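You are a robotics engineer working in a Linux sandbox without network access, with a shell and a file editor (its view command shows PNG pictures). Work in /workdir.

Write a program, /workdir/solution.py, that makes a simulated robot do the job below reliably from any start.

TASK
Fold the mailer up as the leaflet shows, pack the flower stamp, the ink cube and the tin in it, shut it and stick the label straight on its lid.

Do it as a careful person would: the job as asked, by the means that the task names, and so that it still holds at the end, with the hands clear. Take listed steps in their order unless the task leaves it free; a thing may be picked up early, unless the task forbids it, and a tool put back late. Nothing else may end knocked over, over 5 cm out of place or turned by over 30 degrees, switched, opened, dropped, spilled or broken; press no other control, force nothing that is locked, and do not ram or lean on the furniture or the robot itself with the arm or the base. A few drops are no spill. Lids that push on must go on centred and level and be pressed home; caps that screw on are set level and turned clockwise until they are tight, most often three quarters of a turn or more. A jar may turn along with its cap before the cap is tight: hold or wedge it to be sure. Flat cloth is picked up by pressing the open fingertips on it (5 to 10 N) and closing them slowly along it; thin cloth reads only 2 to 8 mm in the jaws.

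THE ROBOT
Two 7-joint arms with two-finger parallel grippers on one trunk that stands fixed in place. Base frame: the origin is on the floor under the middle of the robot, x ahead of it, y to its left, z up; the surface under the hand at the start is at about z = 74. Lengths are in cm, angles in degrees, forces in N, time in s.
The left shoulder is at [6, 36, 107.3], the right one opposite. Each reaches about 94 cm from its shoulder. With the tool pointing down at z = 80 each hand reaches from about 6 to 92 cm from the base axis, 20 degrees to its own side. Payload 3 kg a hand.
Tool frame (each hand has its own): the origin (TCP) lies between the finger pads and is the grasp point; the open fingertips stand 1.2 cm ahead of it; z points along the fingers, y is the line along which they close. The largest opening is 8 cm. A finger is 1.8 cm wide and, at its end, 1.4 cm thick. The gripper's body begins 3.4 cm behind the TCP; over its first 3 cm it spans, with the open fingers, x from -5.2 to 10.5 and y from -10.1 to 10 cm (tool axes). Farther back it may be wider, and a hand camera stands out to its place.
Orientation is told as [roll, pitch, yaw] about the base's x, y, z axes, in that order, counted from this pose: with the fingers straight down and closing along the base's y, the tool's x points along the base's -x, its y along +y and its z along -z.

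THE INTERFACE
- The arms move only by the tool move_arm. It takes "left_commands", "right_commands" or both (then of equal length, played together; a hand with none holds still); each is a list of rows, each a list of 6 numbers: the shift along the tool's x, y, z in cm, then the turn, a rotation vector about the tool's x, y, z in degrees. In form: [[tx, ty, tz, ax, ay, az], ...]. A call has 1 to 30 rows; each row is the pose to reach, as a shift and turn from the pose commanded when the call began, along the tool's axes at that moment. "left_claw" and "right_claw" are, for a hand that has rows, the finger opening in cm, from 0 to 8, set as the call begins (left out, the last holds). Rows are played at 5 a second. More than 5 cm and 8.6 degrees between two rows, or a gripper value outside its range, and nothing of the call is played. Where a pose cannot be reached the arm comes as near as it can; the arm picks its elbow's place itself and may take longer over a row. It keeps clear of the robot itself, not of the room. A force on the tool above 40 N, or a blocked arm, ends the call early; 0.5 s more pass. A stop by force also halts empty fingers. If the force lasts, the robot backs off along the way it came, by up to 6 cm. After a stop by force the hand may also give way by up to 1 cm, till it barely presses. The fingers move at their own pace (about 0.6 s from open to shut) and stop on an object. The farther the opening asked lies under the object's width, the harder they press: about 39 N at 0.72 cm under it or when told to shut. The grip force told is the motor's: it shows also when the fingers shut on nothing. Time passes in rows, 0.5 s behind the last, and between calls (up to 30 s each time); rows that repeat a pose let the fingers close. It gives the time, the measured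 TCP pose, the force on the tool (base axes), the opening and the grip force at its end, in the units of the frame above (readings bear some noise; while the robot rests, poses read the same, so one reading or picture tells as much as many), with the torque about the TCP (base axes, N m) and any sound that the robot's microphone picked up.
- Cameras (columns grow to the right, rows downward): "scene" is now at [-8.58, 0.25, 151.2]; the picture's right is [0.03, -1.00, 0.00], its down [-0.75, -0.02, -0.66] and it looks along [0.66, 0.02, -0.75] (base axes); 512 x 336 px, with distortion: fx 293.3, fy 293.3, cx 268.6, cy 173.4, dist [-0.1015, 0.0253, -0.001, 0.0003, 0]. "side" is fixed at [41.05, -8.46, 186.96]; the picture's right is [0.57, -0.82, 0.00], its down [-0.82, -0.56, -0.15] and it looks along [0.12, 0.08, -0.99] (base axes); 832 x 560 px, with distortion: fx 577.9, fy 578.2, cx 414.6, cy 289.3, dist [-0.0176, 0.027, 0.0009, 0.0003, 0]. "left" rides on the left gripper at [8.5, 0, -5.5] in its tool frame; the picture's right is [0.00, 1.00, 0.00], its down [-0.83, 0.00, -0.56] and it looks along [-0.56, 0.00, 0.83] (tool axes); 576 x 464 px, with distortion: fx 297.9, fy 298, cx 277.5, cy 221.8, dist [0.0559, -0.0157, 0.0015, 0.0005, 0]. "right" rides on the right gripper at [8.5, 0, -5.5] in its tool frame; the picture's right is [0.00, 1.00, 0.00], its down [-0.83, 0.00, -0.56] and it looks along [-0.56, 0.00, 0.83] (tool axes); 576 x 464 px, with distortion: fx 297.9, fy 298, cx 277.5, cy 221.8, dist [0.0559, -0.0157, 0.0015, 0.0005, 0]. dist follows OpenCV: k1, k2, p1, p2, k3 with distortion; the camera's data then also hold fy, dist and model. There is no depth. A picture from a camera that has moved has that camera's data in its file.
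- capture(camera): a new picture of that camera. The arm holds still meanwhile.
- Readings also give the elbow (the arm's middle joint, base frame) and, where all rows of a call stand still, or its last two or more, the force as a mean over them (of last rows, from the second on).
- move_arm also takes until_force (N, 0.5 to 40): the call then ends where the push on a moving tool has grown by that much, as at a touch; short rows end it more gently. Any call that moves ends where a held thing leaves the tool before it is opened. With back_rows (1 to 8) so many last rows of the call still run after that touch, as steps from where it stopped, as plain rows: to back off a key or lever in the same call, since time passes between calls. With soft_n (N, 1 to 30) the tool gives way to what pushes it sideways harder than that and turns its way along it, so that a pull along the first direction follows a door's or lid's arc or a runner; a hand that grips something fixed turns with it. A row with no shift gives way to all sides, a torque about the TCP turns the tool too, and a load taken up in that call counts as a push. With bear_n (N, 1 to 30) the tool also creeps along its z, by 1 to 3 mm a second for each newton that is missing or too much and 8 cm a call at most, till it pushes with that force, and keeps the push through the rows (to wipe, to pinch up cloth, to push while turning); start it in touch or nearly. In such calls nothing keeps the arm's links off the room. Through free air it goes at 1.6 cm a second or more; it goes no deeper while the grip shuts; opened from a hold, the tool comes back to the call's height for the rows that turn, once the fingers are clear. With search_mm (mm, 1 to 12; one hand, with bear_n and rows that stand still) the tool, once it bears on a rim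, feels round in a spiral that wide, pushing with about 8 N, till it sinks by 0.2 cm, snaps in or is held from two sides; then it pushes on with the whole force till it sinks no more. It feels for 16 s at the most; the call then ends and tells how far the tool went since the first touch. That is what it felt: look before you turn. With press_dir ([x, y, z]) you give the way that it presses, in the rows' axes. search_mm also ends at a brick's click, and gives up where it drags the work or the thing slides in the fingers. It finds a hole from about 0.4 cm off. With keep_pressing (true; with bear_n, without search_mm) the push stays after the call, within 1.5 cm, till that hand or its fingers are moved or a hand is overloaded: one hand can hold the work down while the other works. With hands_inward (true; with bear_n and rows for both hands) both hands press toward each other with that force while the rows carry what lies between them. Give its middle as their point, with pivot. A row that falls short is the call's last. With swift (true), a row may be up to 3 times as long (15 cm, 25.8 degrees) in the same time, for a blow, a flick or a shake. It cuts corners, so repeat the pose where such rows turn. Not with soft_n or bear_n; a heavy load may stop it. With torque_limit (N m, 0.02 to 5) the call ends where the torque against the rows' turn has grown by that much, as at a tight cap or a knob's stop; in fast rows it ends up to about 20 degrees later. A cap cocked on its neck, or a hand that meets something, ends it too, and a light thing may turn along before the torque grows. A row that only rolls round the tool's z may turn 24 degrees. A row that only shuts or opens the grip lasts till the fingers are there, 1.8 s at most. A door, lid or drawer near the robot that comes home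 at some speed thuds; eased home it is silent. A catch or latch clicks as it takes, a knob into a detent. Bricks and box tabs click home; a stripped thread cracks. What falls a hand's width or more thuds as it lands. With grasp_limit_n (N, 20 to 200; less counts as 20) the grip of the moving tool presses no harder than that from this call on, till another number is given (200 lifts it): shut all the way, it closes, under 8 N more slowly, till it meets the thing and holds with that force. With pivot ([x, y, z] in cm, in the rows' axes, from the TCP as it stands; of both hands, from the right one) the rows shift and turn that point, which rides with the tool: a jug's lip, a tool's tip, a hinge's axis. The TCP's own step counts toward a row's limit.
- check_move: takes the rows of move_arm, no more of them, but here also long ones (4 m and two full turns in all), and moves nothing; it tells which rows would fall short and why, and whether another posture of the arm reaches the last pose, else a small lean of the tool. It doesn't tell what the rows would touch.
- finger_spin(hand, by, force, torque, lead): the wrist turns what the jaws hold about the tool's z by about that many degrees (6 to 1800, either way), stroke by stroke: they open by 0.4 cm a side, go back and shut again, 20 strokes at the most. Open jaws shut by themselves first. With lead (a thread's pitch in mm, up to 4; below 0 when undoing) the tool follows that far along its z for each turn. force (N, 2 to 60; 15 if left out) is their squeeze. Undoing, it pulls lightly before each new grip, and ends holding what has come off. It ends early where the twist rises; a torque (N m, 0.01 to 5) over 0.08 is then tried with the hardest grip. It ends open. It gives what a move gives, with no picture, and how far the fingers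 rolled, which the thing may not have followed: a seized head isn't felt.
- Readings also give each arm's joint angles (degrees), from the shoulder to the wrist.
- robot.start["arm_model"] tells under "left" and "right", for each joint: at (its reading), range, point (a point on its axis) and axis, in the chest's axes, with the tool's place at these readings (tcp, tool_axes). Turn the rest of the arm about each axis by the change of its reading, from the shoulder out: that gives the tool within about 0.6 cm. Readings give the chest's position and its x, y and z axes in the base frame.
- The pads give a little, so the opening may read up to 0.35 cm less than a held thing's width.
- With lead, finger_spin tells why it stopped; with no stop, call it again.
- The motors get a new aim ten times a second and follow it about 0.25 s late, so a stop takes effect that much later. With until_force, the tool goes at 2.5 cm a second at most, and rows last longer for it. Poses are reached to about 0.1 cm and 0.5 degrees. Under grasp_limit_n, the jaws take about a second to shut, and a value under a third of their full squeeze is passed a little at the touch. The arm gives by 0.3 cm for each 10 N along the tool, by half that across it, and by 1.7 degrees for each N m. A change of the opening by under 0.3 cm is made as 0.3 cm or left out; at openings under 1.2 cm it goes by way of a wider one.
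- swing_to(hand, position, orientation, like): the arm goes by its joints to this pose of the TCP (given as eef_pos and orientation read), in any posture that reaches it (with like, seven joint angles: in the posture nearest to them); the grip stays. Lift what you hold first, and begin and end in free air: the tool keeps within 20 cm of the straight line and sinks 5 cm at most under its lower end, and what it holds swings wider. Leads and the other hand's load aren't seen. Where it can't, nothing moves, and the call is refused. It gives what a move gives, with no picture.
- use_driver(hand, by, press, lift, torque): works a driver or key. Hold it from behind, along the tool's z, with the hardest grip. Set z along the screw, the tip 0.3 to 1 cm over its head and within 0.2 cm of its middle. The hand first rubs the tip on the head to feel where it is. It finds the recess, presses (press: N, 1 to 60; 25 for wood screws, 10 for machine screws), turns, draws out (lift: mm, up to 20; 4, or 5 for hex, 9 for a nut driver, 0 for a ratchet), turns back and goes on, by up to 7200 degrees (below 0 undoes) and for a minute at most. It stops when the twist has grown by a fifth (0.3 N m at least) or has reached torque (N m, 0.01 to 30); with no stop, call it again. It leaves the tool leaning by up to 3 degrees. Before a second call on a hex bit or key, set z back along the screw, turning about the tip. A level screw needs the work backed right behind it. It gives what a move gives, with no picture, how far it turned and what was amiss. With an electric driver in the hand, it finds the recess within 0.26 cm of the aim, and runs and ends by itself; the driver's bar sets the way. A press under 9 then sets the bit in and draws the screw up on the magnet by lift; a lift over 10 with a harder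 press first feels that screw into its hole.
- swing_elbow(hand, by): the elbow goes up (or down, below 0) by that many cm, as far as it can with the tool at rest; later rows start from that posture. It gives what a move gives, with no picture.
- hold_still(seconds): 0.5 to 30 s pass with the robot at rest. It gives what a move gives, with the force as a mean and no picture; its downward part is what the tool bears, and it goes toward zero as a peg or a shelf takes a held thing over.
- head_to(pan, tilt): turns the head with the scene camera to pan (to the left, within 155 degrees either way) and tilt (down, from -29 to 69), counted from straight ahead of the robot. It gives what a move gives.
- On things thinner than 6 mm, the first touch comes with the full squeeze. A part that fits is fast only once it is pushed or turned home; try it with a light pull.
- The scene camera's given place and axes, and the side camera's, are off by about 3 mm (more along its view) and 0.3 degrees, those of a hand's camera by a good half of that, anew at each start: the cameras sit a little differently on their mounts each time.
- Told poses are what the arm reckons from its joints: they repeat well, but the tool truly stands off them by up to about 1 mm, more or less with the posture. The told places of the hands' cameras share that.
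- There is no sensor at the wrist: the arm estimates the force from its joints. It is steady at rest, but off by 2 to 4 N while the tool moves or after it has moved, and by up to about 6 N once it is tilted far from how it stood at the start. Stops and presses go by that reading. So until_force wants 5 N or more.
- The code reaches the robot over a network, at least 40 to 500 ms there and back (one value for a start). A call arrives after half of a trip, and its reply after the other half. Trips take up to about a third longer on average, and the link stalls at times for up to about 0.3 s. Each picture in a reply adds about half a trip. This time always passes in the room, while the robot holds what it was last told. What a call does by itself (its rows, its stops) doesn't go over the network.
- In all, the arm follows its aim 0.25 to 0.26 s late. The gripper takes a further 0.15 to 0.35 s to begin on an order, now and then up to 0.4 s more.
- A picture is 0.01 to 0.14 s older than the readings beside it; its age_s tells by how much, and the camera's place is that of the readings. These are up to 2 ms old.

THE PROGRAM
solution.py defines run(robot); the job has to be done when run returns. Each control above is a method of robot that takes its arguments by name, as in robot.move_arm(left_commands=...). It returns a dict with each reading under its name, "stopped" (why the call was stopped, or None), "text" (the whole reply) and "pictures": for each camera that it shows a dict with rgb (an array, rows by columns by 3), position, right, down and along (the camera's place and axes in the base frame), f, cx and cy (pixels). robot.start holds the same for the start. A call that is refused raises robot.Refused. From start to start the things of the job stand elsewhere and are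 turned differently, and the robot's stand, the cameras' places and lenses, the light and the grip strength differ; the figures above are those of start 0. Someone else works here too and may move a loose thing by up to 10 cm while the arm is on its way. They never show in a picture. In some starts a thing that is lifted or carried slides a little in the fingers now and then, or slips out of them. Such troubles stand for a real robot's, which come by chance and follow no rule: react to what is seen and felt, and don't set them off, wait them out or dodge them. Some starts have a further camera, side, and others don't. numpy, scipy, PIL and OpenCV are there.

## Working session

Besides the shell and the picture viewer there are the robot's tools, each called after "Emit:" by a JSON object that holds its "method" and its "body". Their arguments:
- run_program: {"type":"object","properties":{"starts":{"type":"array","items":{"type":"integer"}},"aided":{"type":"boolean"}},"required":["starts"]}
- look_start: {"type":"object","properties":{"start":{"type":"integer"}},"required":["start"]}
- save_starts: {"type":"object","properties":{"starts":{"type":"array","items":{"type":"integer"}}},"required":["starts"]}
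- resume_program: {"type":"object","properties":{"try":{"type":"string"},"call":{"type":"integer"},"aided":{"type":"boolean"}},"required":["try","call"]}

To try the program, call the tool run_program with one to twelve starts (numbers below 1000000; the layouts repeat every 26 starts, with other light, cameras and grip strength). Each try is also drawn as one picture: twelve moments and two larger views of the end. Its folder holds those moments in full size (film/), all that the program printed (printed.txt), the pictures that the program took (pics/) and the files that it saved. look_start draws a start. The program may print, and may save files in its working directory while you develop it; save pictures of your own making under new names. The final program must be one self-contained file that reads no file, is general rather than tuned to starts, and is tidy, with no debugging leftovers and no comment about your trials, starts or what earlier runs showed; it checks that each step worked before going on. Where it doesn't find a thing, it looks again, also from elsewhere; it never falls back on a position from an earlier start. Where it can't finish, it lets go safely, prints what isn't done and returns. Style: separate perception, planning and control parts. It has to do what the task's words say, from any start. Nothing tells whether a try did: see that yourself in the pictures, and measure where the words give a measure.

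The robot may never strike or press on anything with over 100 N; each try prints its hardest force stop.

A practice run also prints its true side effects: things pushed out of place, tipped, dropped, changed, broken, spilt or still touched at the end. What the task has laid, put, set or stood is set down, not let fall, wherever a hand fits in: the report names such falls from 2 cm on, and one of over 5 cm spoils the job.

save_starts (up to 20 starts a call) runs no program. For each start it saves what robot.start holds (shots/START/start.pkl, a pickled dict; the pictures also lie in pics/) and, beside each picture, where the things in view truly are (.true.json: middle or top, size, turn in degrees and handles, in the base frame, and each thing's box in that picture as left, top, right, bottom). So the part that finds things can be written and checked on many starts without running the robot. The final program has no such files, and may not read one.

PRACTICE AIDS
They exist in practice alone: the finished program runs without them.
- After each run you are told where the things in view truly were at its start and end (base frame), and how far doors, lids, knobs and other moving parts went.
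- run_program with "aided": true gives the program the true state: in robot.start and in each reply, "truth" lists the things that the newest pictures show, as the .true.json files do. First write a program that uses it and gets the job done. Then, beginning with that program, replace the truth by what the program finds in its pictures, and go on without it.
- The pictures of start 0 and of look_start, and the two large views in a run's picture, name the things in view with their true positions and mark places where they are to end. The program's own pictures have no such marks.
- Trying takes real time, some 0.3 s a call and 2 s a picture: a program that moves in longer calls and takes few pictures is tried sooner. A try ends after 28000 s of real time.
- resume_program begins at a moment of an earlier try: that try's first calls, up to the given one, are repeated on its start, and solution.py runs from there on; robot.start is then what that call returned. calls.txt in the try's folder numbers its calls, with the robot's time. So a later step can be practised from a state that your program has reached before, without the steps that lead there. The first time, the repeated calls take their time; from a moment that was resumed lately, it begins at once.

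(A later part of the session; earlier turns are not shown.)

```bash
        """Lays the label on the lid from its far end on. The other hand pins it while the first lets go, then presses it on."""
        arms, other = self.arms, OTHER[hand]
        s, low, pin = SIDE[other], THICK * np.sin(np.radians(LABEL_LEAN)) + 0.25, label_pin(other)
        self.go(hand, label_laid(6).shifted(Z), step=2)
        self.trace('over lid', hand)  #DEV
        self.go(hand, *[label_laid(height) for height in steps(6, low, 0.28)])
        self.trace('laid', hand)  #DEV
        self.from_aside(other, pin.shifted(vec(s * 12, 3, 6)), pin, claw=0)
        arms.press_down(other, 8)
        self.trace('pinned', other)  #DEV
        free = label_laid(low).shifted(0.45 * Z)
        self.go(hand, free, free, free, claw=1.2)
        self.go(hand, free.shifted(-3.5 * Y), step=0.4)
        self.trace('drawn', hand)  #DEV
        self.go(hand, free.shifted(vec(0, -5, 3.5)), free.shifted(vec(-s * 22, 1, 13.5)))
        arms.lift_off(other)
        for y in (2.7, 0, -2.7):
            dab = tool((LABEL_X, y, LID_TOP + 1), -Y, at=(0, 0, TIP))
            self.go(other, dab.shifted(1.5 * Z), dab, claw=2)
            arms.touch_down(other, 1.8)
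            arms.bear(other, 10, 4)
            self.trace('dabbed', other)  #DEV
            arms.lift_off(other)

    def check_label(self, hand):
        place = self.box @ Pose((LABEL_X, 0, LID_TOP))
        for height in (12, 20):
            self.go(hand, looking(vec(LABEL_X, 0, LID_TOP), -Y, height, 22), claw=8)
            if self.mock(): return  #DEV
            label = find_label(self.view(hand), place)
            self.compare_item('label', label); self.trace('stuck', hand); print('   label at', label and ((place.inverse() @ label).p, (place.inverse() @ label).yaw))  #DEV
            if label and label.near(place, 2, 8):
                return
        raise Trouble('the label is not seen straight on the lid')

    # --- The whole job

    def fold_mailer(self):
        self.survey()
        self.clear_board()
        self.raise_front()
        self.place_blank()
        self.raise_back()
        self.stand_walls()
        self.fold_side('left')
        self.move_box('left', self.room.places()[1])
        self.fold_side('right')

    def pack(self):
        self.move_box('right', self.room.packing_place(self.box, self.room.items))
        self.items = list(ITEMS)  #DEV
        for name in ITEMS:
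            self.pack_item(name)
        self.items = 0  #DEV
        self.go('left', self.aside('left'))
        self.look()

    def shut(self):
        self.move_box('right', self.room.places()[1])
        self.fold_wing('right')
        self.fold_wing('left')
        self.shut_lid()

    def stick_label(self):
        hand = self.fetch_label()
        self.lay_label(hand)
        self.check_label(OTHER[hand])

    def give_up(self):
        """Sets down what the left hand may carry, and takes both hands off the work."""
        arms = self.arms
        if any(self.has(name) for name in ITEMS) and arms.gripping('left'):
            arms.shift('left', (TABLE + 1.9 - arms.aim['left'].p[2]) * Z, step=0.5, until_force=8)
            arms.grip('left', arms.opening('left') + 1.5)
        if self.box is not None:
            self.draw_back()
E
python3 - <<'E'
def sub(f, a, b):
    s=open(f).read(); assert s.count(a)>=1, (f,a); open(f,'w').write(s.replace(a,b,1))
sub('src/a_geo.py','from collections import namedtuple\n','from collections import namedtuple\nfrom contextlib import suppress\n')
sub('src/bd_poses.py','def waiting_pose(','''def side_views(box):
    """For both hands, a way to where their cameras see the whole mailer."""
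    return {hand: [looking(box @ (0, 4, 0), sign * Y, 28, 38)] for hand, sign in OUTWARD.items()}


def waiting_pose(''')
sub('src/bd_poses.py','def item_grip(','''def top_at(place, name, board):
    """The point over that place where a thing's top is, standing on the board or on the table."""
    on_board = np.all(abs((board.inverse() @ vec(*place[:2], 0))[:2]) < np.divide(BOARD_SIZE, 2))
    return vec(*place[:2], (BOARD_TOP if on_board else TABLE) + ITEMS[name].height)


def searching_pose(near, box):
    """The left hand's camera over a point, with the hand within reach and clear of the upright lid."""
    pose = looking(near, vec(-0.6, 0.8, 0), 24, 26)
    return pose.shifted(vec(max(46 - pose.p[0], 0), max(box.p[1] + 22 - pose.p[1], 0), 0))


def item_grip(''')
sub('src/bc_plan.py','''    def packing_place(''','''    def crowds_hand(self, box, thing):
        """Whether a hand that picks this thing up would touch the box, which could be slid away from it."""
        point = thing.p[None, :2]
        cramped = intrusion(PICKING_ZONES, (*box.p[:2], box.yaw), point, margin=0) > 0.5
        return cramped and not self.packing_place(box, point).near(box, 1.5, 4)

    def packing_place(''')
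sub('src/c_ctrl.py','''    def force(self, hand):''','''    def gripping(self, hand):
        return self.reading[f'{hand}_finger_force'] > 10

    def force(self, hand):''')
sub('src/bb_see.py','''    """A first guess at the pose of the flat blank."""''','''    """The pose of the flat blank."""''')
sub('src/bb_see.py','''    return flat_pose(*place, TABLE, yaw) if contrast > 0.5 else None''','''    return fit_mailer([scene], flat_pose(*place, TABLE, yaw), {}).box if contrast > 0.5 else None''')
sub('src/d_truth.py','''    shots = 0
''','''    def report(self):
        print('   TROUBLE', [l.strip().split(', in ')[-1] if 'line' in l else l for l in traceback.format_exc().split('\\n') if 'line' in l or 'Error' in l or 'Trouble:' in l], [np.int32(self.arms.reading[k + "_joint angles"]).tolist() for k in ("left", "right")])
    shots = 0
''')
s=open('src/z_run.py').read()
a=s.index("        print([l.strip()"); b=s.index("    job.mock() or print('== end")
open('src/z_run.py','w').write(s[:a]+"        job.report()\n"+s[b:])
sub('build',"'survey clear_board raise_front place_blank crease_back first_half left_half move_over right_half pack_all wings lid put_label'.split()",'''"survey clear_board raise_front place_blank raise_back stand_walls fold_side('left') move_box('left',job.room.places()[1]) fold_side('right') pack move_box('right',job.room.places()[1]) fold_wing('right') fold_wing('left') shut_lid stick_label".split()''')
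E
./build all; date; OMP_NUM_THREADS=1 LIM=0.75 python3 dev/runmock.py | grep -vE "swung  *[0-9]|elbow|   swung" | cut -c1-330; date
```

```text
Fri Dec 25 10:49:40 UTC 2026
0 (-125) t=742 lower:arms 0.5; on lid:arms 0.5
1 (-19) t=743 to pinch:r.feeder 0.1; pinched:r.feeder -0.3
2 (-80) t=740 lower:arms 0.5; on lid:arms 0.6
3 (-177) t=760 placed:l.board 0.5; away:l.board 0.7; lower:arms 0.3; on lid:arms 0.5
4 (-95) t=767 pinched:r.reach 0.7; lower:arms 0.3; on lid:arms 0.5; swung:r.reach 0.3; swung:r.j5 0.0; at label:r.reach 0.7; at label:r.j5 0.0; pinched:r.j5 0.0
5 (-13) t=759 lower:arms 0.3; on lid:arms 0.5
6 (-91) t=757 
7 (-105) t=775 
8 (-72) t=763 lower:arms 0.4; on lid:arms 0.5
9 (-64) t=803 
10 (-77) t=746 lower:arms 0.3; on lid:arms 0.5
11 (-127) t=790 placed:l.board 0.5; lower:arms 0.3; on lid:arms 0.5
12 (138) t=763 edge beyond 0.05 floor 0.08:arms -0.5; 64:arms 0.1; behind:arms -2.3; front over:arms -0.8; lower:arms 0.6; on lid:arms 0.7
13 (-105) t=773 to front:l.j4 0.0; released:l.j4 0.7; slid:l.j4 0.6; wing 155:l.j4 0.7; lower:arms 0.5; on lid:arms 0.5; lid 86:l.j4 0.2; drawn:l.j4 0.0
14 (-59) t=768 lower:arms 0.4; on lid:arms 0.5
15 (-69) t=743 lower:arms 0.3; on lid:arms 0.5
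16 (-102) t=778 to front:l.j4 0.0; drawn:l.j5 0.1
17 (-147) t=750 lower:arms 0.4; on lid:arms 0.5
18 (-96) t=798 
19 (-81) t=795 away:r.feeder 0.3
20 (-26) t=768 
21 (-116) t=769 
22 (-118) t=767 lower:arms 0.5; on lid:arms 0.5
23 (-90) t=797 
24 (-32) t=788 to front:r.feeder 0.3; 64:r.feeder 0.4; front over:r.feeder 0.2; front ear back:arms -0.3; ears done:l.board 0.7; free:l.board 0.4; lower:arms 0.4; on lid:arms 0.5
25 (-84) t=738 lower:arms 0.4; on lid:arms 0.5
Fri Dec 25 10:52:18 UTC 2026
```

```bash
cd /workdir && ls && wc -l src/*.py solution.py && cat build
```

```text
L
L2
S
T
build
dev
pics
runs
shots
solution.py
src
start0
tmp
   132 src/a_geo.py
    68 src/b_blank.py
   263 src/bb_see.py
   110 src/bc_plan.py
   277 src/bd_poses.py
   174 src/c_ctrl.py
    70 src/d_truth.py
   808 src/e_job.py
    17 src/z_run.py
  1921 solution.py
  3840 total
#!/usr/bin/env python3
import sys; sys.path.insert(0, '/workdir/dev')
from layouts import layout
S = {None: []}; keys = [None]
for a in sys.argv[1:]:
    if a[0] == '<':
        run, call = a[1:].split(':'); st = [x for x in map(eval, open(f'/workdir/runs/{run}/states.txt')) if x[0] == int(call)][-1]
        S[None].append(f'!job.restore({st[0]}, {st[2]})')
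    elif a[0] == '@': keys = [int(n) for n in a[1:].split(',')]
    else:
        for k in keys: S.setdefault(k, []).extend("survey clear_board raise_front place_blank raise_back stand_walls fold_side('left') move_box('left',job.room.places()[1]) fold_side('right') pack move_box('right',job.room.places()[1]) fold_wing('right') fold_wing('left') shut_lid stick_label".split() if a == 'all' else [a])
C = {n: [*layout(n)['mailer']['centre'][:2], layout(n)['mailer']['yaw']] for n in S if n is not None}
open('/workdir/solution.py', 'w').write(''.join(open(f'/workdir/src/{f}.py').read() for f in 'a_geo b_blank bb_see bc_plan bd_poses c_ctrl d_truth e_job z_run'.split()) + f'STAGES = {S}\nCENTRES = {C}\n')
```

```bash
cd /workdir && cat src/e_job.py
```

```text
# ---------------------------------------------------------------------------
# Control: the steps of the job
# ---------------------------------------------------------------------------

HOLD = 21.0                 # the force that holds the work down
CREASE_TIME = 6.0           # a fold sets while it is held


class Job(Dev):
    """Poses given to go() are in the blank's frame, which `box` places on the table."""

    def __init__(self, robot):
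        self.arms = Arms(robot)
        self.correction = Pose()                # of the scene camera's pose
        self.room = self.board = self.label = None
        self.box, self.angles = None, {}        # the mailer's pose and folds

    # --- Moving

    def go(self, hand, *poses, **options):
        return self.arms.go(hand, *[self.box @ pose for pose in poses], **options)

    def go_both(self, ways, claws=None):
        self.arms.move({hand: [self.box @ pose for pose in way] for hand, way in ways.items()}, claws)

    def here(self, hand):
        return self.box.inverse() @ self.arms.aim[hand]

    def aside(self, hand, like=None):
        return waiting_pose(self.box, hand, like or self.here(hand))

    def from_aside(self, hand, *poses, **options):
        """Goes through these poses by way of the hand's place aside, where it turns as the last of them is."""
        self.go(hand, self.aside(hand, poses[-1]), **options)
        self.arms.straighten(hand)
        self.go(hand, *poses, **options)

    def let_go(self, hand):
        self.arms.lift_off(hand)
        self.go(hand, self.here(hand).shifted(10 * Z), self.aside(hand))

    def draw_back(self):
        """Lets go of any card in the jaws and takes both hands aside, the one that holds the work down last."""
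        for hand in sorted(OUTWARD, key=lambda hand: hand in self.arms.pressing):
            if CARD / 2 < self.arms.opening(hand) < 1.2:
                self.arms.grip(hand, 3, grasp_limit_n=200)
            if self.here(hand).p[2] < 20:
                self.let_go(hand)

    def persist(self, failure, attempt, worked, tries=3):
        """Makes attempts till a check shows that one has worked."""
        for _ in range(tries):
            try:
                attempt()
            except Trouble:
                self.report()  #DEV
                self.draw_back()
            if worked():
                return
            print('   RETRY', failure)  #DEV
        raise Trouble(failure)

    # --- Looking

    def view(self, camera):
        picture = self.arms.picture(camera)
        self.keep(camera)  #DEV
        return View(picture, self.correction if camera == 'scene' else Pose())

    def seek(self, name, find):
        """Looks for a thing with the scene camera, turning the head if need be."""
        for head in (None, (15, 50), (-15, 50), (0, 54)):
            if head:
                self.arms.turn_head(*head)
            found = find(self.view('scene'))
            if found:
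                return found
        raise Trouble(f'the {name} was not found')

    def refit(self, cameras, guesses=({},)):
        """Reads the mailer's pose anew, with the back wall's lean and the folds that are guessed at. Returns the mismatch."""
        if self.mock(): return self.angles.update(guesses[0]) or 0  #DEV
        free = sorted({*guesses[0], *({'back'} & {*self.angles})})
        self.box, self.angles, mismatch = track_mailer([self.view(camera) for camera in cameras], self.box, self.angles, free, guesses)
        self.compare(free)  #DEV
        return mismatch

    def look(self, *guesses):
        """Looks at the mailer with the scene camera and, if that doesn't show it well, with all cameras."""
        before = self.box, self.angles
        if self.refit(['scene'], guesses or [{}]) > POOR_FIT:
            self.box, self.angles = before
            self.look_round(*guesses)

    def look_round(self, *guesses):
        self.draw_back()
        self.arms.move(side_views(self.box), {hand: 8 for hand in OUTWARD})
        self.refit(['scene', *OUTWARD], guesses or [{}])

    def seen_folded(self, name, least, expected, failed):
        self.look({name: expected}, {name: failed})
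        return self.angles[name] > least

    def survey(self):
        """Finds everything on the table, and sets the scene camera right by what the hand cameras see."""
        arms, apart = self.arms, {hand: [tool((55, 40 * sign, 110), sign * Y)] for hand, sign in OUTWARD.items()}
        arms.move(apart)
        if self.mock(): return self.pretend()  #DEV
        blank = self.seek('blank', find_flat_blank)
        arms.move(side_views(blank))
        self.box = fit_mailer([self.view(hand) for hand in OUTWARD], blank, {}).box
        self.compare()  #DEV
        self.correction = fit_camera(self.view('scene'), self.box)
        arms.move(apart)
        self.board, self.label = self.seek('board', find_board), self.seek('label', find_fed_label)
        self.room = Room(*find_table_span(self.view('scene')), self.board, self.label)

    def see_board(self):
        if self.mock(): return self.room.set_board(self.board)  #DEV
        self.board = find_board(self.view('scene')) or self.board
        self.room.set_board(self.board)

    # --- Making room

    def clear_board(self):
        """Slides the board aside a little where it lies on the blank or leaves too little room."""
        arms, shift = self.arms, self.room.make_room(self.box)
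        if not shift.any():
            return
        on_board = board_hold(self.board)
        on_blank = self.box @ tool((4, 0, CARD + 1), self.box.R.T @ -Y, at=(0, 0, TIP))
        arms.move({'left': [on_board.shifted(14 * Z), on_board.shifted(2 * Z)],
                   'right': [on_blank.shifted(14 * Z), on_blank]}, {'left': 6, 'right': 5})
        with suppress(Trouble):
            arms.press_down('right', 20)
            if not arms.go('left', on_board, step=0.5, until_force=9):
                arms.touch_down('left')
                arms.bear('left', 9, 4)
                arms.shift('left', shift, step=0.4, bear_n=9)
                self.board = self.board.shifted(shift)
        self.trace(f'board slid {shift}', 'left')  #DEV
        self.draw_back()
        self.look()
        self.see_board()

    # --- Holding the work

    def hold_flap(self, hand):
        """Holds the blank by the flat side flap on the hand's side."""
        if hand not in self.arms.pressing:
            hold = flap_hold(hand)
            self.from_aside(hand, hold.shifted(12 * Z), hold, claw=5.5)
            self.arms.press_down(hand, HOLD)

    def hold_wall(self, hand):
        """Holds the box by pressing on the top of a finished side wall."""
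        if hand not in self.arms.pressing:
            hold = wall_hold(hand)
            self.from_aside(hand, hold.shifted(vec(SIDE[hand] * 3, -3, 7)), hold, claw=0)
            self.arms.press_down(hand, HOLD)
            self.trace('wall held', hand)  #DEV

    def leave_wall(self, hand):
        if hand in self.arms.pressing:
            self.arms.lift_off(hand)
            self.go(hand, self.here(hand).shifted(vec(SIDE[hand] * 4, -3, 5)), self.aside(hand))

    def hold_against(self, worker):
        """The other hand holds the work while this one folds its side. The left side is folded first."""
        self.hold_flap('right') if worker == 'left' else self.hold_wall('left')

    def slide_box(self, hand, goal):
        """Draws the box to a new place by a finished side wall."""
        grip = wall_finger(hand, WIDTH - 0.235, 4.6, across=0)
        outside = grip.shifted(vec(SIDE[hand] * 10, -2, 9))
        self.from_aside(hand, outside, grip.shifted(6 * Z), grip, claw=4)
        self.go(hand, grip, grip, grip, claw=0)
        self.trace('wall taken', hand)  #DEV
        if self.arms.opening(hand) < CARD:
            raise Trouble('the side wall is not in the jaws')
        self.arms.go(hand, goal @ grip.shifted(0.1 * Z), goal @ grip, step=2, swing=4)
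        self.box = goal
        self.go(hand, grip, grip, grip, claw=4)
        self.go(hand, grip.shifted(6 * Z), outside, self.aside(hand))
        self.trace('slid', hand)  #DEV

    def move_box(self, hand, goal):
        def arrived():
            self.look()
            return self.box.near(goal, 2, 5)

        if not self.box.near(goal, 1.5, 4):
            self.persist('the box could not be moved', lambda: self.slide_box(hand, goal), arrived)

    # --- Lifting a flat panel

    def feel_edge(self, hand, on_edge, length, inward, force):
        """Slides a fingertip along the table against a flat panel's edge till it pushes with that force.
        Returns how far the aim then lies beyond the edge, and its height."""
        arms = self.arms
        touched = arms.touch_down(hand)         # there is no table beside an edge that overhangs it
        floor = self.here(hand).p[2] - TIP if touched else -0.1
        height, out = floor + 0.05, length + 0.5
        self.go(hand, on_edge(length + 0.8, floor + 0.3), on_edge(length + 0.6, floor + 0.1), *[on_edge(out, height)] * 2)
        idle, push = arms.force(hand), 0
        while push < force:
            told = (self.box.inverse() @ arms.pose(hand)).p[2] - TIP
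            height += np.clip(floor + 0.03 - told, -0.04, 0.04) + (0.03 if (arms.force(hand) - idle)[2] > 4 else 0)
            out -= 0.25 if push < 3.5 else 0.15
            if out < length - 1.5:
                raise Trouble("a panel's edge was not felt")
            self.go(hand, *[on_edge(out, height)] * 2, step=0.1)
            push = (idle - arms.force(hand)) @ self.box.R @ inward
            if self.mock(): push = (length - out) * 30  #DEV
            else: print(f'   squeeze {length - out:.2f} h{height - floor:.2f} z{(self.box.inverse() @ arms.pose(hand)).p[2] - TIP - floor:.2f} P{push:.0f} Z{(arms.force(hand) - idle)[2]:.0f}')  #DEV
        self.trace(f'edge beyond {length - out - 0.35:.2f} floor {height:.2f}', hand)  #DEV
        return length - out - 0.35, height

    def lift_edge(self, hand, up, behind, over):
        """Lifts a panel by the edge that the fingertip clings to, as a fingernail would, then folds it from behind."""
        self.go(hand, *up)
        self.trace('64', hand)  #DEV
        self.go(hand, *behind, step=1.5)
        self.trace('behind', hand)  #DEV
        self.go(hand, *over, step=1.5)

    # --- The front and back walls

    def lift_front(self, force):
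        arms, (worker, hold, on_edge) = self.arms, front_lift(self.box)
        holder, start = OTHER[worker], on_edge(FRONT + 0.8, 1.0)
        self.trace('to front')  #DEV
        self.go_both({worker: [self.aside(worker, start)], holder: [self.aside(holder, hold)]}, {worker: 0, holder: 0})
        self.go_both({worker: [start.shifted(vec(0, -2, 13)), start], holder: [hold.shifted(12 * Z), hold]})
        arms.press_down(holder, HOLD)
        self.lift_edge(worker, *edge_ways(on_edge, FRONT, *self.feel_edge(worker, on_edge, FRONT, Y, force), 104))
        arms.wait(3)
        self.trace('front over', worker)  #DEV
        self.go(worker, self.here(worker).shifted(-7 * Y), start.shifted(vec(0, -1, 14)), self.aside(worker, start), step=3)
        self.let_go(holder)

    def raise_front(self):
        forces = iter((9, 7, 11, 9))
        self.persist('the front wall did not rise', lambda: self.lift_front(next(forces)),
                     lambda: self.seen_folded('front', 40, 55, 10), tries=4)

    def take_front(self, lean):
        """Closes the jaws round the front wall where it leans, which draws the blank under the hand.
        Returns the grip, with the blank lying on the table."""
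        grip, ahead = front_grip(lean), -3.7 / np.tan(np.radians(max(self.angles['front'], 40))) * Y
        over = grip.shifted(ahead)
        drawn = min((ahead, ahead / 2, 0 * ahead), key=lambda end: sum(self.room.crowding(self.box @ Pose(v)) for v in (end, end - ahead)))
        low, high = grip.shifted(drawn).backed(-0.7), grip.shifted(drawn + 0.7 * Z)
        self.from_aside('right', over.backed(9), over.backed(4), claw=6)
        self.go('right', over.backed(-0.7), low, step=2)
        self.go('right', *[low] * 4, grip.shifted(drawn), high, high, high, claw=0)
        self.box = self.box @ Pose(drawn)
        self.trace('pinched', 'right')  #DEV
        if self.arms.opening('right') < CARD / 2:
            raise Trouble('the front wall is not in the jaws')
        self.arms.touch_down('right', 1.8)
        return Pose((*grip.p[:2], self.here('right').p[2]), grip.R)

    def leave_front(self, grip):
        self.go('right', *[grip.shifted(-d * Y) for d in (0, 0.3, 0.7, 1.0, 1.0)], claw=7)
        clear = grip.shifted(-Y).backed(5)
        self.go('right', clear, clear.shifted(vec(3, 0, 5)), self.aside('right', grip))
        self.box = self.box @ Pose(0.7 * Y)

    def draw_blank(self, grip, goal):
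        frames = [goal] if self.box.near(goal, 5, 8) else self.room.way(self.box, goal)
        self.arms.go('right', *[frame @ grip.shifted(0.4 * Z) for frame in frames], goal @ grip, step=2.5, swing=6)
        self.box = goal
        self.trace('placed', 'right')  #DEV

    def place_blank(self):
        """Draws the blank to the first work place by its front wall."""
        goal = self.room.places()[0]

        def attempt():
            self.trace('to pinch')  #DEV
            grip = self.take_front(0)
            self.draw_blank(grip, goal)
            self.leave_front(grip)

        def arrived():
            self.look({'front': 55})
            return self.box.near(goal, 4, 10)

        self.persist('the blank could not be drawn into place', attempt, arrived)
        self.see_board()

    def crease_back(self):
        """Carries the base up and over the back wall, which the other hand holds down."""
        arms, grip, hold = self.arms, self.take_front(18), back_hold()
        self.draw_blank(grip, self.room.places()[0])
        self.from_aside('left', hold.shifted(14 * Z), hold, claw=0)
        arms.press_down('left', 12)
        self.trace('pressed')  #DEV
        way = [carried_base(grip, angle) for angle in steps(0, 114, 7)]
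        self.go('right', *way, step=2.5)
        arms.wait(CREASE_TIME)
        self.trace('over', 'right')  #DEV
        self.go('right', *way[-2:-6:-1], step=2.5)
        arms.lift_off('left')
        self.go('left', hold.shifted(vec(-2, 2, 3)), hold.shifted(vec(-18, 3, 14)), self.aside('left', hold))
        self.trace('unpressed')  #DEV
        self.go('right', *way[-6::-1], grip.shifted(0.5 * Z), step=2.5)
        self.trace('down')  #DEV
        self.leave_front(grip.shifted(0.5 * Z))

    def raise_back(self):
        def risen():
            self.look({'front': 42, 'back': 50}, {'front': 52, 'back': 5})
            return self.angles['back'] > 35

        self.persist('the back wall did not rise', self.crease_back, risen)

    def overfold_front(self):
        """Folds the front wall so far that it springs back to upright."""
        self.hold_flap('left')
        start, away = front_push(25, 0).shifted(-0.7 * Y), front_push(100, 8).shifted(-2 * Y)
< truncated lines 325-487 >
...         break
            arms.bear(hand, 12, 5, claw=0.9)
        self.go(hand, *[self.here(hand)] * 3, claw=3, grasp_limit_n=200)
        arms.lift_off(hand)
        self.go(hand, self.here(hand).shifted(6 * Z), self.here(hand).shifted(vec(SIDE[hand] * 8, -3, 10)), self.aside(hand))
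        self.trace('released', hand)  #DEV

    def lock_side(self, hand):
        """Rolls a raised side over its ears till both of its tabs have clicked into the base."""
        outer, top, inner, clicks = f'{hand} outer', f'{hand} top', f'{hand} inner', self.arms.clicks + 2

        def attempt():
            self.roll_side(hand)
            self.rock_side(hand, clicks)

        def locked():
            if self.arms.clicks >= clicks:
                self.angles.update({outer: 90, top: 90, inner: 90, 'front': 88})
                return True
            self.look({outer: 60, top: 30, inner: 70}, {outer: 90, top: 90, inner: 90})
            return False

        self.persist(f'the {hand} side did not lock', attempt, locked, tries=4)

    def fold_side(self, hand):
        self.fold_ears(hand)
        self.raise_side(hand)
        self.lock_side(hand)
        self.let_go('right') if hand == 'left' else self.leave_wall('left')
        self.look()

    # --- Packing

    def see_item(self, name, near, reach):
        """The pose of a thing's top, as the left hand's camera sees it on the board or on the table."""
        if self.mock(): return self.true_item(name)  #DEV
        view = self.view('left')
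        item = find_item(view, name, top_at(near, name, self.board), reach)
        item = item and find_item(view, name, top_at(item.p, name, self.board), 6)
        self.compare_item(name, item)  #DEV
        return item

    def locate(self, name, middle):
        """Looks for a thing outside the box, from over that point and then from other places round it."""
        for shift in ((0, 0), (0, -12), (-10, 6), (8, -6), (0, 12)):
            near = vec(*middle[:2] + shift, BOARD_TOP)
            self.arms.go('left', searching_pose(near, self.box))
            self.arms.straighten('left')
            item = self.see_item(name, near, 24)
            if item and not over_base(self.box.inverse() @ item.p):
                return item
        return None

    def has(self, name):
        return abs(self.arms.opening('left') - ITEMS[name].width) < 0.6

    def take(self, name, item):
        """Takes a thing by its top, after a last look from close by. Returns whether the jaws have it."""
        arms, clear = self.arms, 10
        for _ in range(4):
            grip = item_grip(name, item)
            arms.go('left', grip.shifted(clear * Z), grip.shifted(5 * Z), grip.shifted(3 * Z), claw=min(ITEMS[name].width + 2.6, 8))
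            self.trace('hover', 'left')  #DEV
            expected, item = item, self.see_item(name, item.p, 13)
            if item is None or self.room.crowds_hand(self.box, item):
                break
            if np.linalg.norm(item.p - expected.p) < 0.8:
                grip = grip.shifted(item.p - expected.p)
                if not arms.go('left', grip.shifted(2.2 * Z), grip, step=0.5, until_force=9):
                    arms.go('left', *[grip] * 3, claw=0)
                    self.trace('gripped', 'left')  #DEV
                    if self.has(name):
                        return True
                    arms.go('left', *[grip] * 3, claw=8)
                break
            clear = 6
            arms.shift('left', 3 * Z)
        arms.shift('left', 8 * Z)
        return False

    def set_in(self, name):
        """Sets the thing in the jaws into the box. Returns the place where it slipped out of them, if it did."""
        low, raised = in_box(name), self.here('left').shifted(3 * Z)
        over = low.shifted(vec(0, -0.8, 6.5))
        past_wing = raised.shifted(min(-25.5 - raised.p[0], 0) * X) if raised.p[1] > -3 else raised

        def carry(*poses, step):
            if self.has(name):
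                self.go('left', *poses, step=step, loaded=True)

        carry(raised, past_wing, beside_box(4.5), step=3)
        self.trace('beside', 'left')  #DEV
        self.refit(['scene'])
        carry(beside_box(8.5).shifted(5 * X), Pose((over.p[0], min(over.p[1], -3.5), over.p[2]), over.R), over, step=2.5)
        carry(low.shifted(2 * Z), step=2.5)
        slipped = None if self.has(name) else self.arms.aim['left'].p
        if slipped is None:
            self.go('left', low, step=0.5, until_force=8)
            self.go('left', *[self.here('left')] * 4, claw=self.arms.opening('left') + 1.0)
        self.trace('opened' if slipped is None else 'SLIPPED', 'left')  #DEV
        self.go('left', self.here('left').shifted(3 * Z), step=1)
        now = self.here('left')
        if now.p[0] > -20 and now.p[1] > -5:
            self.go('left', Pose((*now.p[:2], 9.5), now.R), Pose((now.p[0], -3.5, 11), over.R), step=3)
            self.go('left', beside_box(12))
        return slipped

    def pack_item(self, name):
        slipped = None
        for _ in range(6):
            self.trace('to ' + name)  #DEV
            item = self.locate(name, self.board.p if slipped is None else slipped)
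            if item is None:
                if slipped is not None and over_base(self.box.inverse() @ slipped):
                    return          # it slipped over the box and lies nowhere outside it
                raise Trouble(f'the {name} was not found')
            if self.room.crowds_hand(self.box, item):
                self.go('left', self.aside('left').shifted(10 * Z))
                self.move_box('right', self.room.packing_place(self.box, item.p[None, :2]))
            if self.take(name, item):
                slipped = self.set_in(name)
                if slipped is None:
                    return
        raise Trouble(f'the {name} could not be packed')

    # --- The lid

    def sweep_wing(self, hand):
        """Sweeps a wing of the upright lid inward from the side, far enough to spring back square."""
        s, start, end = SIDE[hand], wing_push(hand, -25), wing_push(hand, 85)
        self.hold_wall(OTHER[hand])
        self.trace('to wing', hand)  #DEV
        self.from_aside(hand, start.shifted(vec(s * 5, -2, 8)), start.shifted(s * 4 * X), start, claw=0)
        self.go(hand, *[wing_push(hand, a) for a in steps(-25, 155, 6)], step=1.5)
        self.arms.wait(CREASE_TIME)
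        self.trace('wing 155', hand)  #DEV
        self.go(hand, *[wing_push(hand, a) for a in steps(155, 85, 14)], end.shifted(s * 3 * X), step=1.5)
        self.go(hand, end.shifted(vec(s * 6, -2, 7)), self.aside(hand, start))
        self.leave_wall(OTHER[hand])
        self.trace('wing done', hand)  #DEV

    def fold_wing(self, hand):
        wing = f'{hand} wing'

        def folded():
            self.look_round({wing: 85, 'lid': 0}, {wing: 25, 'lid': 0})
            return self.angles[wing] > 70

        self.persist(f"the lid's {wing} is not folded in", lambda: self.sweep_wing(hand), folded)

    def tuck_in(self):
        tilt, onto_edge, crease, lower = tuck_ways('left')
        start = tilt[0]
        self.trace('to lid', 'left')  #DEV
        self.from_aside('left', start.shifted(vec(-14, -3, 5)), start.shifted(5 * Z), start, claw=0)
        self.go('left', *tilt[1:])
        self.trace('lid 27', 'left')  #DEV
        self.go('left', *onto_edge, step=0.3, swing=2)
        self.trace('on edge', 'left')  #DEV
        self.go('left', *crease, step=0.5, swing=3)
        self.trace('creased', 'left')  #DEV
        self.go('left', *lower[:5], step=0.6, swing=5)
        self.trace('lid 46', 'left')  #DEV
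        for pose in lower[5:]:          # the flap follows the finger a little late
            self.go('left', pose, step=0.5)
            self.trace('lower', 'left')  #DEV

    def press_lid(self):
        """Moves the hand that held the side wall onto the lid and presses it home, while the other lets go of the tuck flap."""
        arms, held, tucking = self.arms, self.here('right'), self.here('left')
        self.go('right', held.shifted(vec(0.3, 0, 1.1)), held.shifted(vec(2.5, 0, 1.7)), step=1)
        self.go('right', held.shifted(vec(2.5, 2, 5.7)), on_lid('right', 66).shifted(2.5 * Z), on_lid('right', 66), on_lid('right', 74), step=2)
        self.trace('on lid', 'right')  #DEV
        self.go('left', tucking.shifted(-1.5 * Y), tucking.shifted(vec(-2, -3, 0.5)), step=0.7)
        self.go('right', *[on_lid('right', angle) for angle in steps(74, 86, 2)])
        self.trace('lid 86', 'right')  #DEV
        arms.bear('right', 12, 10)
        arms.hold_down('right', 12)
        self.go('left', tool(self.here('left').p + vec(-3, 0, 5), -X), self.aside('left', tucking))
        self.trace('lid pressed', 'right')  #DEV
        self.let_go('right')
        self.trace('shut', 'right')  #DEV

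    def shut_lid(self):
        def attempt():
            self.hold_wall('right')
            self.tuck_in()
            self.press_lid()

        def shut():
            self.angles['back'] = 90
            self.look_round({'lid': 90, 'tuck': 90}, {'lid': 68, 'tuck': 105}, {'lid': 45, 'tuck': 55})
            return self.angles['lid'] > 80

        self.persist('the lid does not stay shut', attempt, shut, tries=1)

    # --- The label

    def see_label(self):
        """Looks at the label on its feeder from close by."""
        for height, slant in ((14, 15), (22, 25), (18, 5)):
            self.arms.go('right', looking(self.label.p, vec(-0.5, -1, 0), height, slant))
            self.arms.straighten('right')
            if self.mock(): return self.true_item('label')  #DEV
            label = find_label(self.view('right'), self.label)
            self.compare_item('label', label)  #DEV
            if label:
                return label
        raise Trouble('the label was not found')

    def peel_label(self, hand, label, joints):
        """Pinches the label's free end from the front and peels it off the feeder."""
        arms, out = self.arms, -label.R[:, 1]
        under, grip = label_pinch(label, -2.6, 0.2), label_pinch(label, -2.6, 0.95)
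        arms.grip(hand, 2.6)
        if not arms.swing(hand, under.shifted(2 * out + 14 * Z), joints):
            raise Trouble('the label is out of reach')
        self.items = ['label']; self.trace('swung', hand)  #DEV
        arms.go(hand, under.shifted(3 * out + 2 * Z), under.shifted(2.5 * out), step=2.5)
        arms.go(hand, under, grip, step=0.8)
        self.trace('at label', hand)  #DEV
        arms.go(hand, *[grip] * 4, claw=0)
        self.trace('pinched', hand)  #DEV
        arms.go(hand, *[label_peel(label, length) for length in steps(0, 5.8, 0.38)])
        arms.shift(hand, 8 * Z, step=2)
        self.trace('peeled', hand); self.snap(hand, 'peeled')  #DEV

    def fetch_label(self):
        """Brings the label over the lid. Returns the hand that has it."""
        for _ in range(3):
            self.go_both({hand: [self.aside(hand)] for hand in OUTWARD})
            label = self.see_label()
            hand, pinching, laying = label_hand(label)
            if hand == 'left':
                self.arms.go('right', tool((50, -62, 108), -X))
            self.peel_label(hand, label, pinching)
            if not self.arms.swing(hand, self.box @ label_laid(6).shifted(8 * Z), laying):
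                raise Trouble('the lid is out of reach')
            if self.mock(): return hand  #DEV
            left_behind = find_fed_label(self.view('scene'))
            if not (left_behind and left_behind.near(label, 2, 15)):
                return hand
            print('   RETRY label')  #DEV
        raise Trouble('the label did not come off its feeder')

    def lay_label(self, hand):
        """Lays the label on the lid from its far end on. The other hand pins it while the first lets go, then presses it on."""
        arms, other = self.arms, OTHER[hand]
        s, low, pin = SIDE[other], THICK * np.sin(np.radians(LABEL_LEAN)) + 0.25, label_pin(other)
        self.go(hand, label_laid(6).shifted(Z), step=2)
        self.trace('over lid', hand)  #DEV
        self.go(hand, *[label_laid(height) for height in steps(6, low, 0.28)])
        self.trace('laid', hand)  #DEV
        self.from_aside(other, pin.shifted(vec(s * 12, 3, 6)), pin, claw=0)
        arms.press_down(other, 8)
        self.trace('pinned', other)  #DEV
        free = label_laid(low).shifted(0.45 * Z)
        self.go(hand, free, free, free, claw=1.2)
        self.go(hand, free.shifted(-3.5 * Y), step=0.4)
        self.trace('drawn', hand)  #DEV
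        self.go(hand, free.shifted(vec(0, -5, 3.5)), free.shifted(vec(-s * 22, 1, 13.5)))
        arms.lift_off(other)
        for y in (2.7, 0, -2.7):
            dab = tool((LABEL_X, y, LID_TOP + 1), -Y, at=(0, 0, TIP))
            self.go(other, dab.shifted(1.5 * Z), dab, claw=2)
            arms.touch_down(other, 1.8)
            arms.bear(other, 10, 4)
            self.trace('dabbed', other)  #DEV
            arms.lift_off(other)

    def check_label(self, hand):
        place = self.box @ Pose((LABEL_X, 0, LID_TOP))
        for height in (12, 20):
            self.go(hand, looking(vec(LABEL_X, 0, LID_TOP), -Y, height, 22), claw=8)
            if self.mock(): return  #DEV
            label = find_label(self.view(hand), place)
            self.compare_item('label', label); self.trace('stuck', hand); print('   label at', label and ((place.inverse() @ label).p, (place.inverse() @ label).yaw))  #DEV
            if label and label.near(place, 2, 8):
                return
        raise Trouble('the label is not seen straight on the lid')

    # --- The whole job

    def fold_mailer(self):
        self.survey()
        self.clear_board()
        self.raise_front()
        self.place_blank()
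        self.raise_back()
        self.stand_walls()
        self.fold_side('left')
        self.move_box('left', self.room.places()[1])
        self.fold_side('right')

    def pack(self):
        self.move_box('right', self.room.packing_place(self.box, self.room.items))
        self.items = list(ITEMS)  #DEV
        for name in ITEMS:
            self.pack_item(name)
        self.items = 0  #DEV
        self.go('left', self.aside('left'))
        self.look()

    def shut(self):
        self.move_box('right', self.room.places()[1])
        self.fold_wing('right')
        self.fold_wing('left')
        self.shut_lid()

    def stick_label(self):
        hand = self.fetch_label()
        self.lay_label(hand)
        self.check_label(OTHER[hand])

    def give_up(self):
        """Sets down what the left hand may carry, and takes both hands off the work."""
        arms = self.arms
        if any(self.has(name) for name in ITEMS) and arms.gripping('left'):
            arms.shift('left', (TABLE + 1.9 - arms.aim['left'].p[2]) * Z, step=0.5, until_force=8)
            arms.grip('left', arms.opening('left') + 1.5)
        if self.box is not None:
            self.draw_back()
```

```bash
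cd /workdir && sed -n 322,490p src/e_job.py
```

```text
        """Folds the front wall so far that it springs back to upright."""
        self.hold_flap('left')
        start, away = front_push(25, 0).shifted(-0.7 * Y), front_push(100, 8).shifted(-2 * Y)
        self.trace('to deep front')  #DEV
        self.from_aside('right', start.shifted(9 * Z), start, claw=0)
        self.go('right', *[front_push(a, 0) for a in steps(25, 75, 9)], step=1.5)
        self.go('right', *[front_push(75, opening) for opening in (2, 5, 8, 8)], claw=8)
        self.go('right', *[front_push(a, 8) for a in steps(75, 146, 9)], step=1.5)
        self.arms.wait(CREASE_TIME)
        self.trace('deep front', 'right')  #DEV
        self.go('right', *[front_push(a, 8) for a in steps(146, 100, 12)], away, away.shifted(9 * Z), step=2.5)
        self.go('right', self.aside('right', behind_tuck(34)), claw=0)

    def overfold_back(self):
        self.hold_flap('left')
        start, free = behind_tuck(34).shifted(Y), behind_tuck(55)
        self.trace('to deep back')  #DEV
        self.from_aside('right', self.aside('right', start).shifted(4 * Z), start.shifted(vec(8, -2, 15)), start.shifted(12 * Z), start, claw=0)
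        self.go('right', *[behind_tuck(a) for a in steps(34, 85, 6)], step=3)
        self.go('right', back_push(84), step=2)
        self.trace('B88', 'right')  #DEV
        self.go('right', *[back_push(a) for a in steps(88, 148, 7.5)], step=1.2)
        self.arms.wait(CREASE_TIME)
        self.trace('deep back', 'right')  #DEV
        self.go('right', *[back_push(a) for a in steps(148, 88, 10)], back_push(88).shifted(1.5 * Y), step=1.5)
        self.go('right', behind_tuck(80).shifted(1.5 * Y), free, free.shifted(vec(2, 0, 11)), free.shifted(vec(20, -5, 12)),
                self.aside('right', start))
        self.let_go('left')
        self.trace('away')  #DEV

    def stand_walls(self):
        self.persist('the front wall does not stand', self.overfold_front, lambda: self.seen_folded('front', 60, 85, 45))
        self.angles['front'] = 85
        self.persist('the back wall does not stand', self.overfold_back, lambda: self.seen_folded('back', 72, 85, 52))

    # --- The ears

    def crease_ear(self, hand, wall):
        self.trace(f'at {wall} ear', hand)  #DEV
        self.go(hand, *[ear_push(hand, wall, a) for a in (*steps(-16, 60, 7), *steps(60, 153, 11))], step=1.5)
        self.arms.wait(CREASE_TIME)
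        self.trace(f'deep {wall} ear', hand)  #DEV
        self.go(hand, *[ear_push(hand, wall, a) for a in steps(153, 66, 14)], step=1.5)
        self.trace(f'{wall} ear back', hand)  #DEV

    def crease_ears(self, hand):
        s, back, front = SIDE[hand], ear_push(hand, 'back', -16), ear_push(hand, 'front', -16)
        self.hold_against(hand)
        self.from_aside(hand, back.shifted(vec(s * 4, -1, 11)), back.shifted(vec(s * 3, 0, 4)), claw=EAR_OPENING)
        self.go(hand, back, step=2)
        self.crease_ear(hand, 'back')
        self.go(hand, self.here(hand).shifted(vec(s * 2, -1, 5)), self.here(hand).shifted(vec(s * 2, -6, 8)), front.shifted(8 * Z), front)
        self.crease_ear(hand, 'front')
        self.go(hand, self.here(hand).shifted(vec(0, -1, 7)))
        if hand == 'left':
            self.right_walls(hand)
        self.trace('ears done')  #DEV

    def right_walls(self, hand):
        """Pushes the back and front walls upright again, as long as no side wall holds them."""
        out, start = SIDE[hand] * X, behind_wing(hand, 62)
        self.go(hand, start.shifted(5 * out + vec(0, -3, 2)), start.shifted(4 * out), start, claw=8)
        self.go(hand, *[behind_wing(hand, a) for a in (80, 93, 93, 93)], step=1.2)
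        self.go(hand, behind_wing(hand, 80), behind_wing(hand, 80).shifted(5 * out), step=2)
        self.go(hand, before_front(hand, 3.5, 9), before_front(hand, 3.5), claw=EAR_OPENING)
        self.go(hand, *[before_front(hand, -0.1)] * 3, before_front(hand, 1.5), step=1.2)
        self.go(hand, before_front(hand, 1.5, 10))

    def fold_ears(self, hand):
        ears = f'{hand} front ear', f'{hand} back ear'

        def folded():
            self.look(dict.fromkeys(ears, 90), dict.fromkeys(ears, 20))
            return min(self.angles[ear] for ear in ears) > 50

        self.persist(f'the {hand} ears are not folded in', lambda: self.crease_ears(hand), folded)

    # --- The side walls

    def lift_flap(self, hand, force):
        """Lifts a side flap's inner wall off the table and creases it. The feel of its edge tells the box's place best."""
        s = SIDE[hand]

        def on_edge(out, height):
            return wall_finger(hand, FLAP_EDGE - FLAP + out, height)

        start = on_edge(FLAP + 0.8, 1.0)
        self.go(hand, start.shifted(12 * Z), start, claw=0)
        ways = edge_ways(on_edge, FLAP, *self.feel_edge(hand, on_edge, FLAP, -s * X, force), 128)
        error = (self.box.inverse() @ self.arms.pose(hand)).p[0] - on_edge(FLAP - 0.23, 0).p[0]
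        self.lift_edge(hand, *ways)
        self.arms.wait(1.5)
        self.trace(f'over, felt {error:.2f}', hand)  #DEV
        over = self.here(hand)
        self.go(hand, over.shifted(vec(s * 3, 0, 0.5)), over.shifted(vec(s * 5, 0, 4.5)), step=2.5)
        self.box = self.box @ Pose(np.clip(error, -0.5, 0.5) * X)
        self.trace('inner up', hand)  #DEV

    def draw_side_up(self, hand):
        """Pinches the inner wall and draws the outer wall up by it."""
        grip, top = inner_grip(hand, 4), inner_grip(hand, 88)
        over = grip.shifted(SIDE[hand] * 1.2 * X)
        self.go(hand, over.backed(4.5), over.backed(4.5), claw=7)
        self.go(hand, over, grip, step=2)
        self.go(hand, *[grip] * 4, claw=0, grasp_limit_n=20)
        self.trace('pinched', hand)  #DEV
        if self.arms.opening(hand) < CARD / 2:
            raise Trouble('the inner wall is not in the jaws')
        self.go(hand, *[inner_grip(hand, a) for a in (*steps(4, 30, 4), *steps(30, 88, 6))])
        self.arms.wait(2)
        self.trace('88', hand)  #DEV
        if self.arms.opening(hand) < CARD / 2:
            raise Trouble('the inner wall slipped out of the jaws')
        self.go(hand, top, top, top, claw=4.8, grasp_limit_n=200)
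        self.go(hand, wall_finger(hand, 6.5, 14, 4.8), wall_finger(hand, 13.5, 13.5, 4.8, 20), step=2.5)
        self.trace('free', hand)  #DEV

    def raise_side(self, hand):
        outer, inner, forces = f'{hand} outer', f'{hand} inner', iter((7, 5.5, 9, 7, 11))

        def attempt():
            self.hold_against(hand)
            if self.angles.get(inner, 0) < 45:
                self.lift_flap(hand, next(forces))
            self.draw_side_up(hand)
            self.angles.update({outer: 50, inner: 52})

        def risen():
            if self.angles.get(outer, 0) < 30:
                self.look({outer: 0, inner: 5}, {outer: 0, inner: 66}, {outer: 45, inner: 55})
            return self.angles[outer] >= 30

        self.persist(f'the {hand} side did not rise', attempt, risen, tries=5)

    def roll_side(self, hand):
        """One finger holds the outer wall up, the other folds the inner wall down; then they squeeze both."""
        self.hold_against(hand)
        self.go(hand, behind_side(hand, 20, 9, 5.0, 40), behind_side(hand, 17, 3.9, 5.0, 40), claw=5.0, step=3, grasp_limit_n=200)
        self.go(hand, side_push(hand, 45), step=1)
        self.go(hand, *[side_push(hand, a) for a in steps(45, 90, 8)])
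        self.trace('raised 90', hand)  #DEV
        self.go(hand, behind_side(hand, WIDTH, 5.0, 5.0), swing=4)
        self.trace('upright', hand)  #DEV
        self.go(hand, behind_side(hand, WIDTH, 3.8, 5.0), step=0.4)
        self.trace('down', hand)  #DEV
        for opening, height in ((4.0, 3.2), (3.2, 2.8), (2.4, 2.55), (1.6, 2.4), (0.9, 2.4)):
            self.go(hand, behind_side(hand, WIDTH, height, opening), claw=opening)
        self.trace('rolled', hand)  #DEV
        self.go(hand, behind_side(hand, WIDTH, 1.85, 0.9), step=0.1)

    def rock_side(self, hand, clicks):
        """With the double wall between the fingers, rocks the hand till so many clicks have been heard."""
        arms = self.arms
        arms.bear(hand, 20, 6)
        self.trace('pressed', hand)  #DEV
        for rock in (6, 8, 10):
            arms.bear(hand, 12, 6)
            for degrees, swing in ((rock, 0.4), (-rock, 1.5)):
                pose = self.here(hand)
                self.go(hand, pose.turned(pose @ vec(0, 0, -PALM), Y, -SIDE[hand] * degrees), swing=swing, bear_n=12)
                self.trace(f'rocked {degrees}', hand)  #DEV
            arms.bear(hand, 12, 8, claw=0, grasp_limit_n=20)
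            self.trace('squeezed', hand)  #DEV
            if self.mock(): arms.clicks += 2  #DEV
            if arms.clicks >= clicks:
                break
            arms.bear(hand, 12, 5, claw=0.9)
        self.go(hand, *[self.here(hand)] * 3, claw=3, grasp_limit_n=200)
        arms.lift_off(hand)
```

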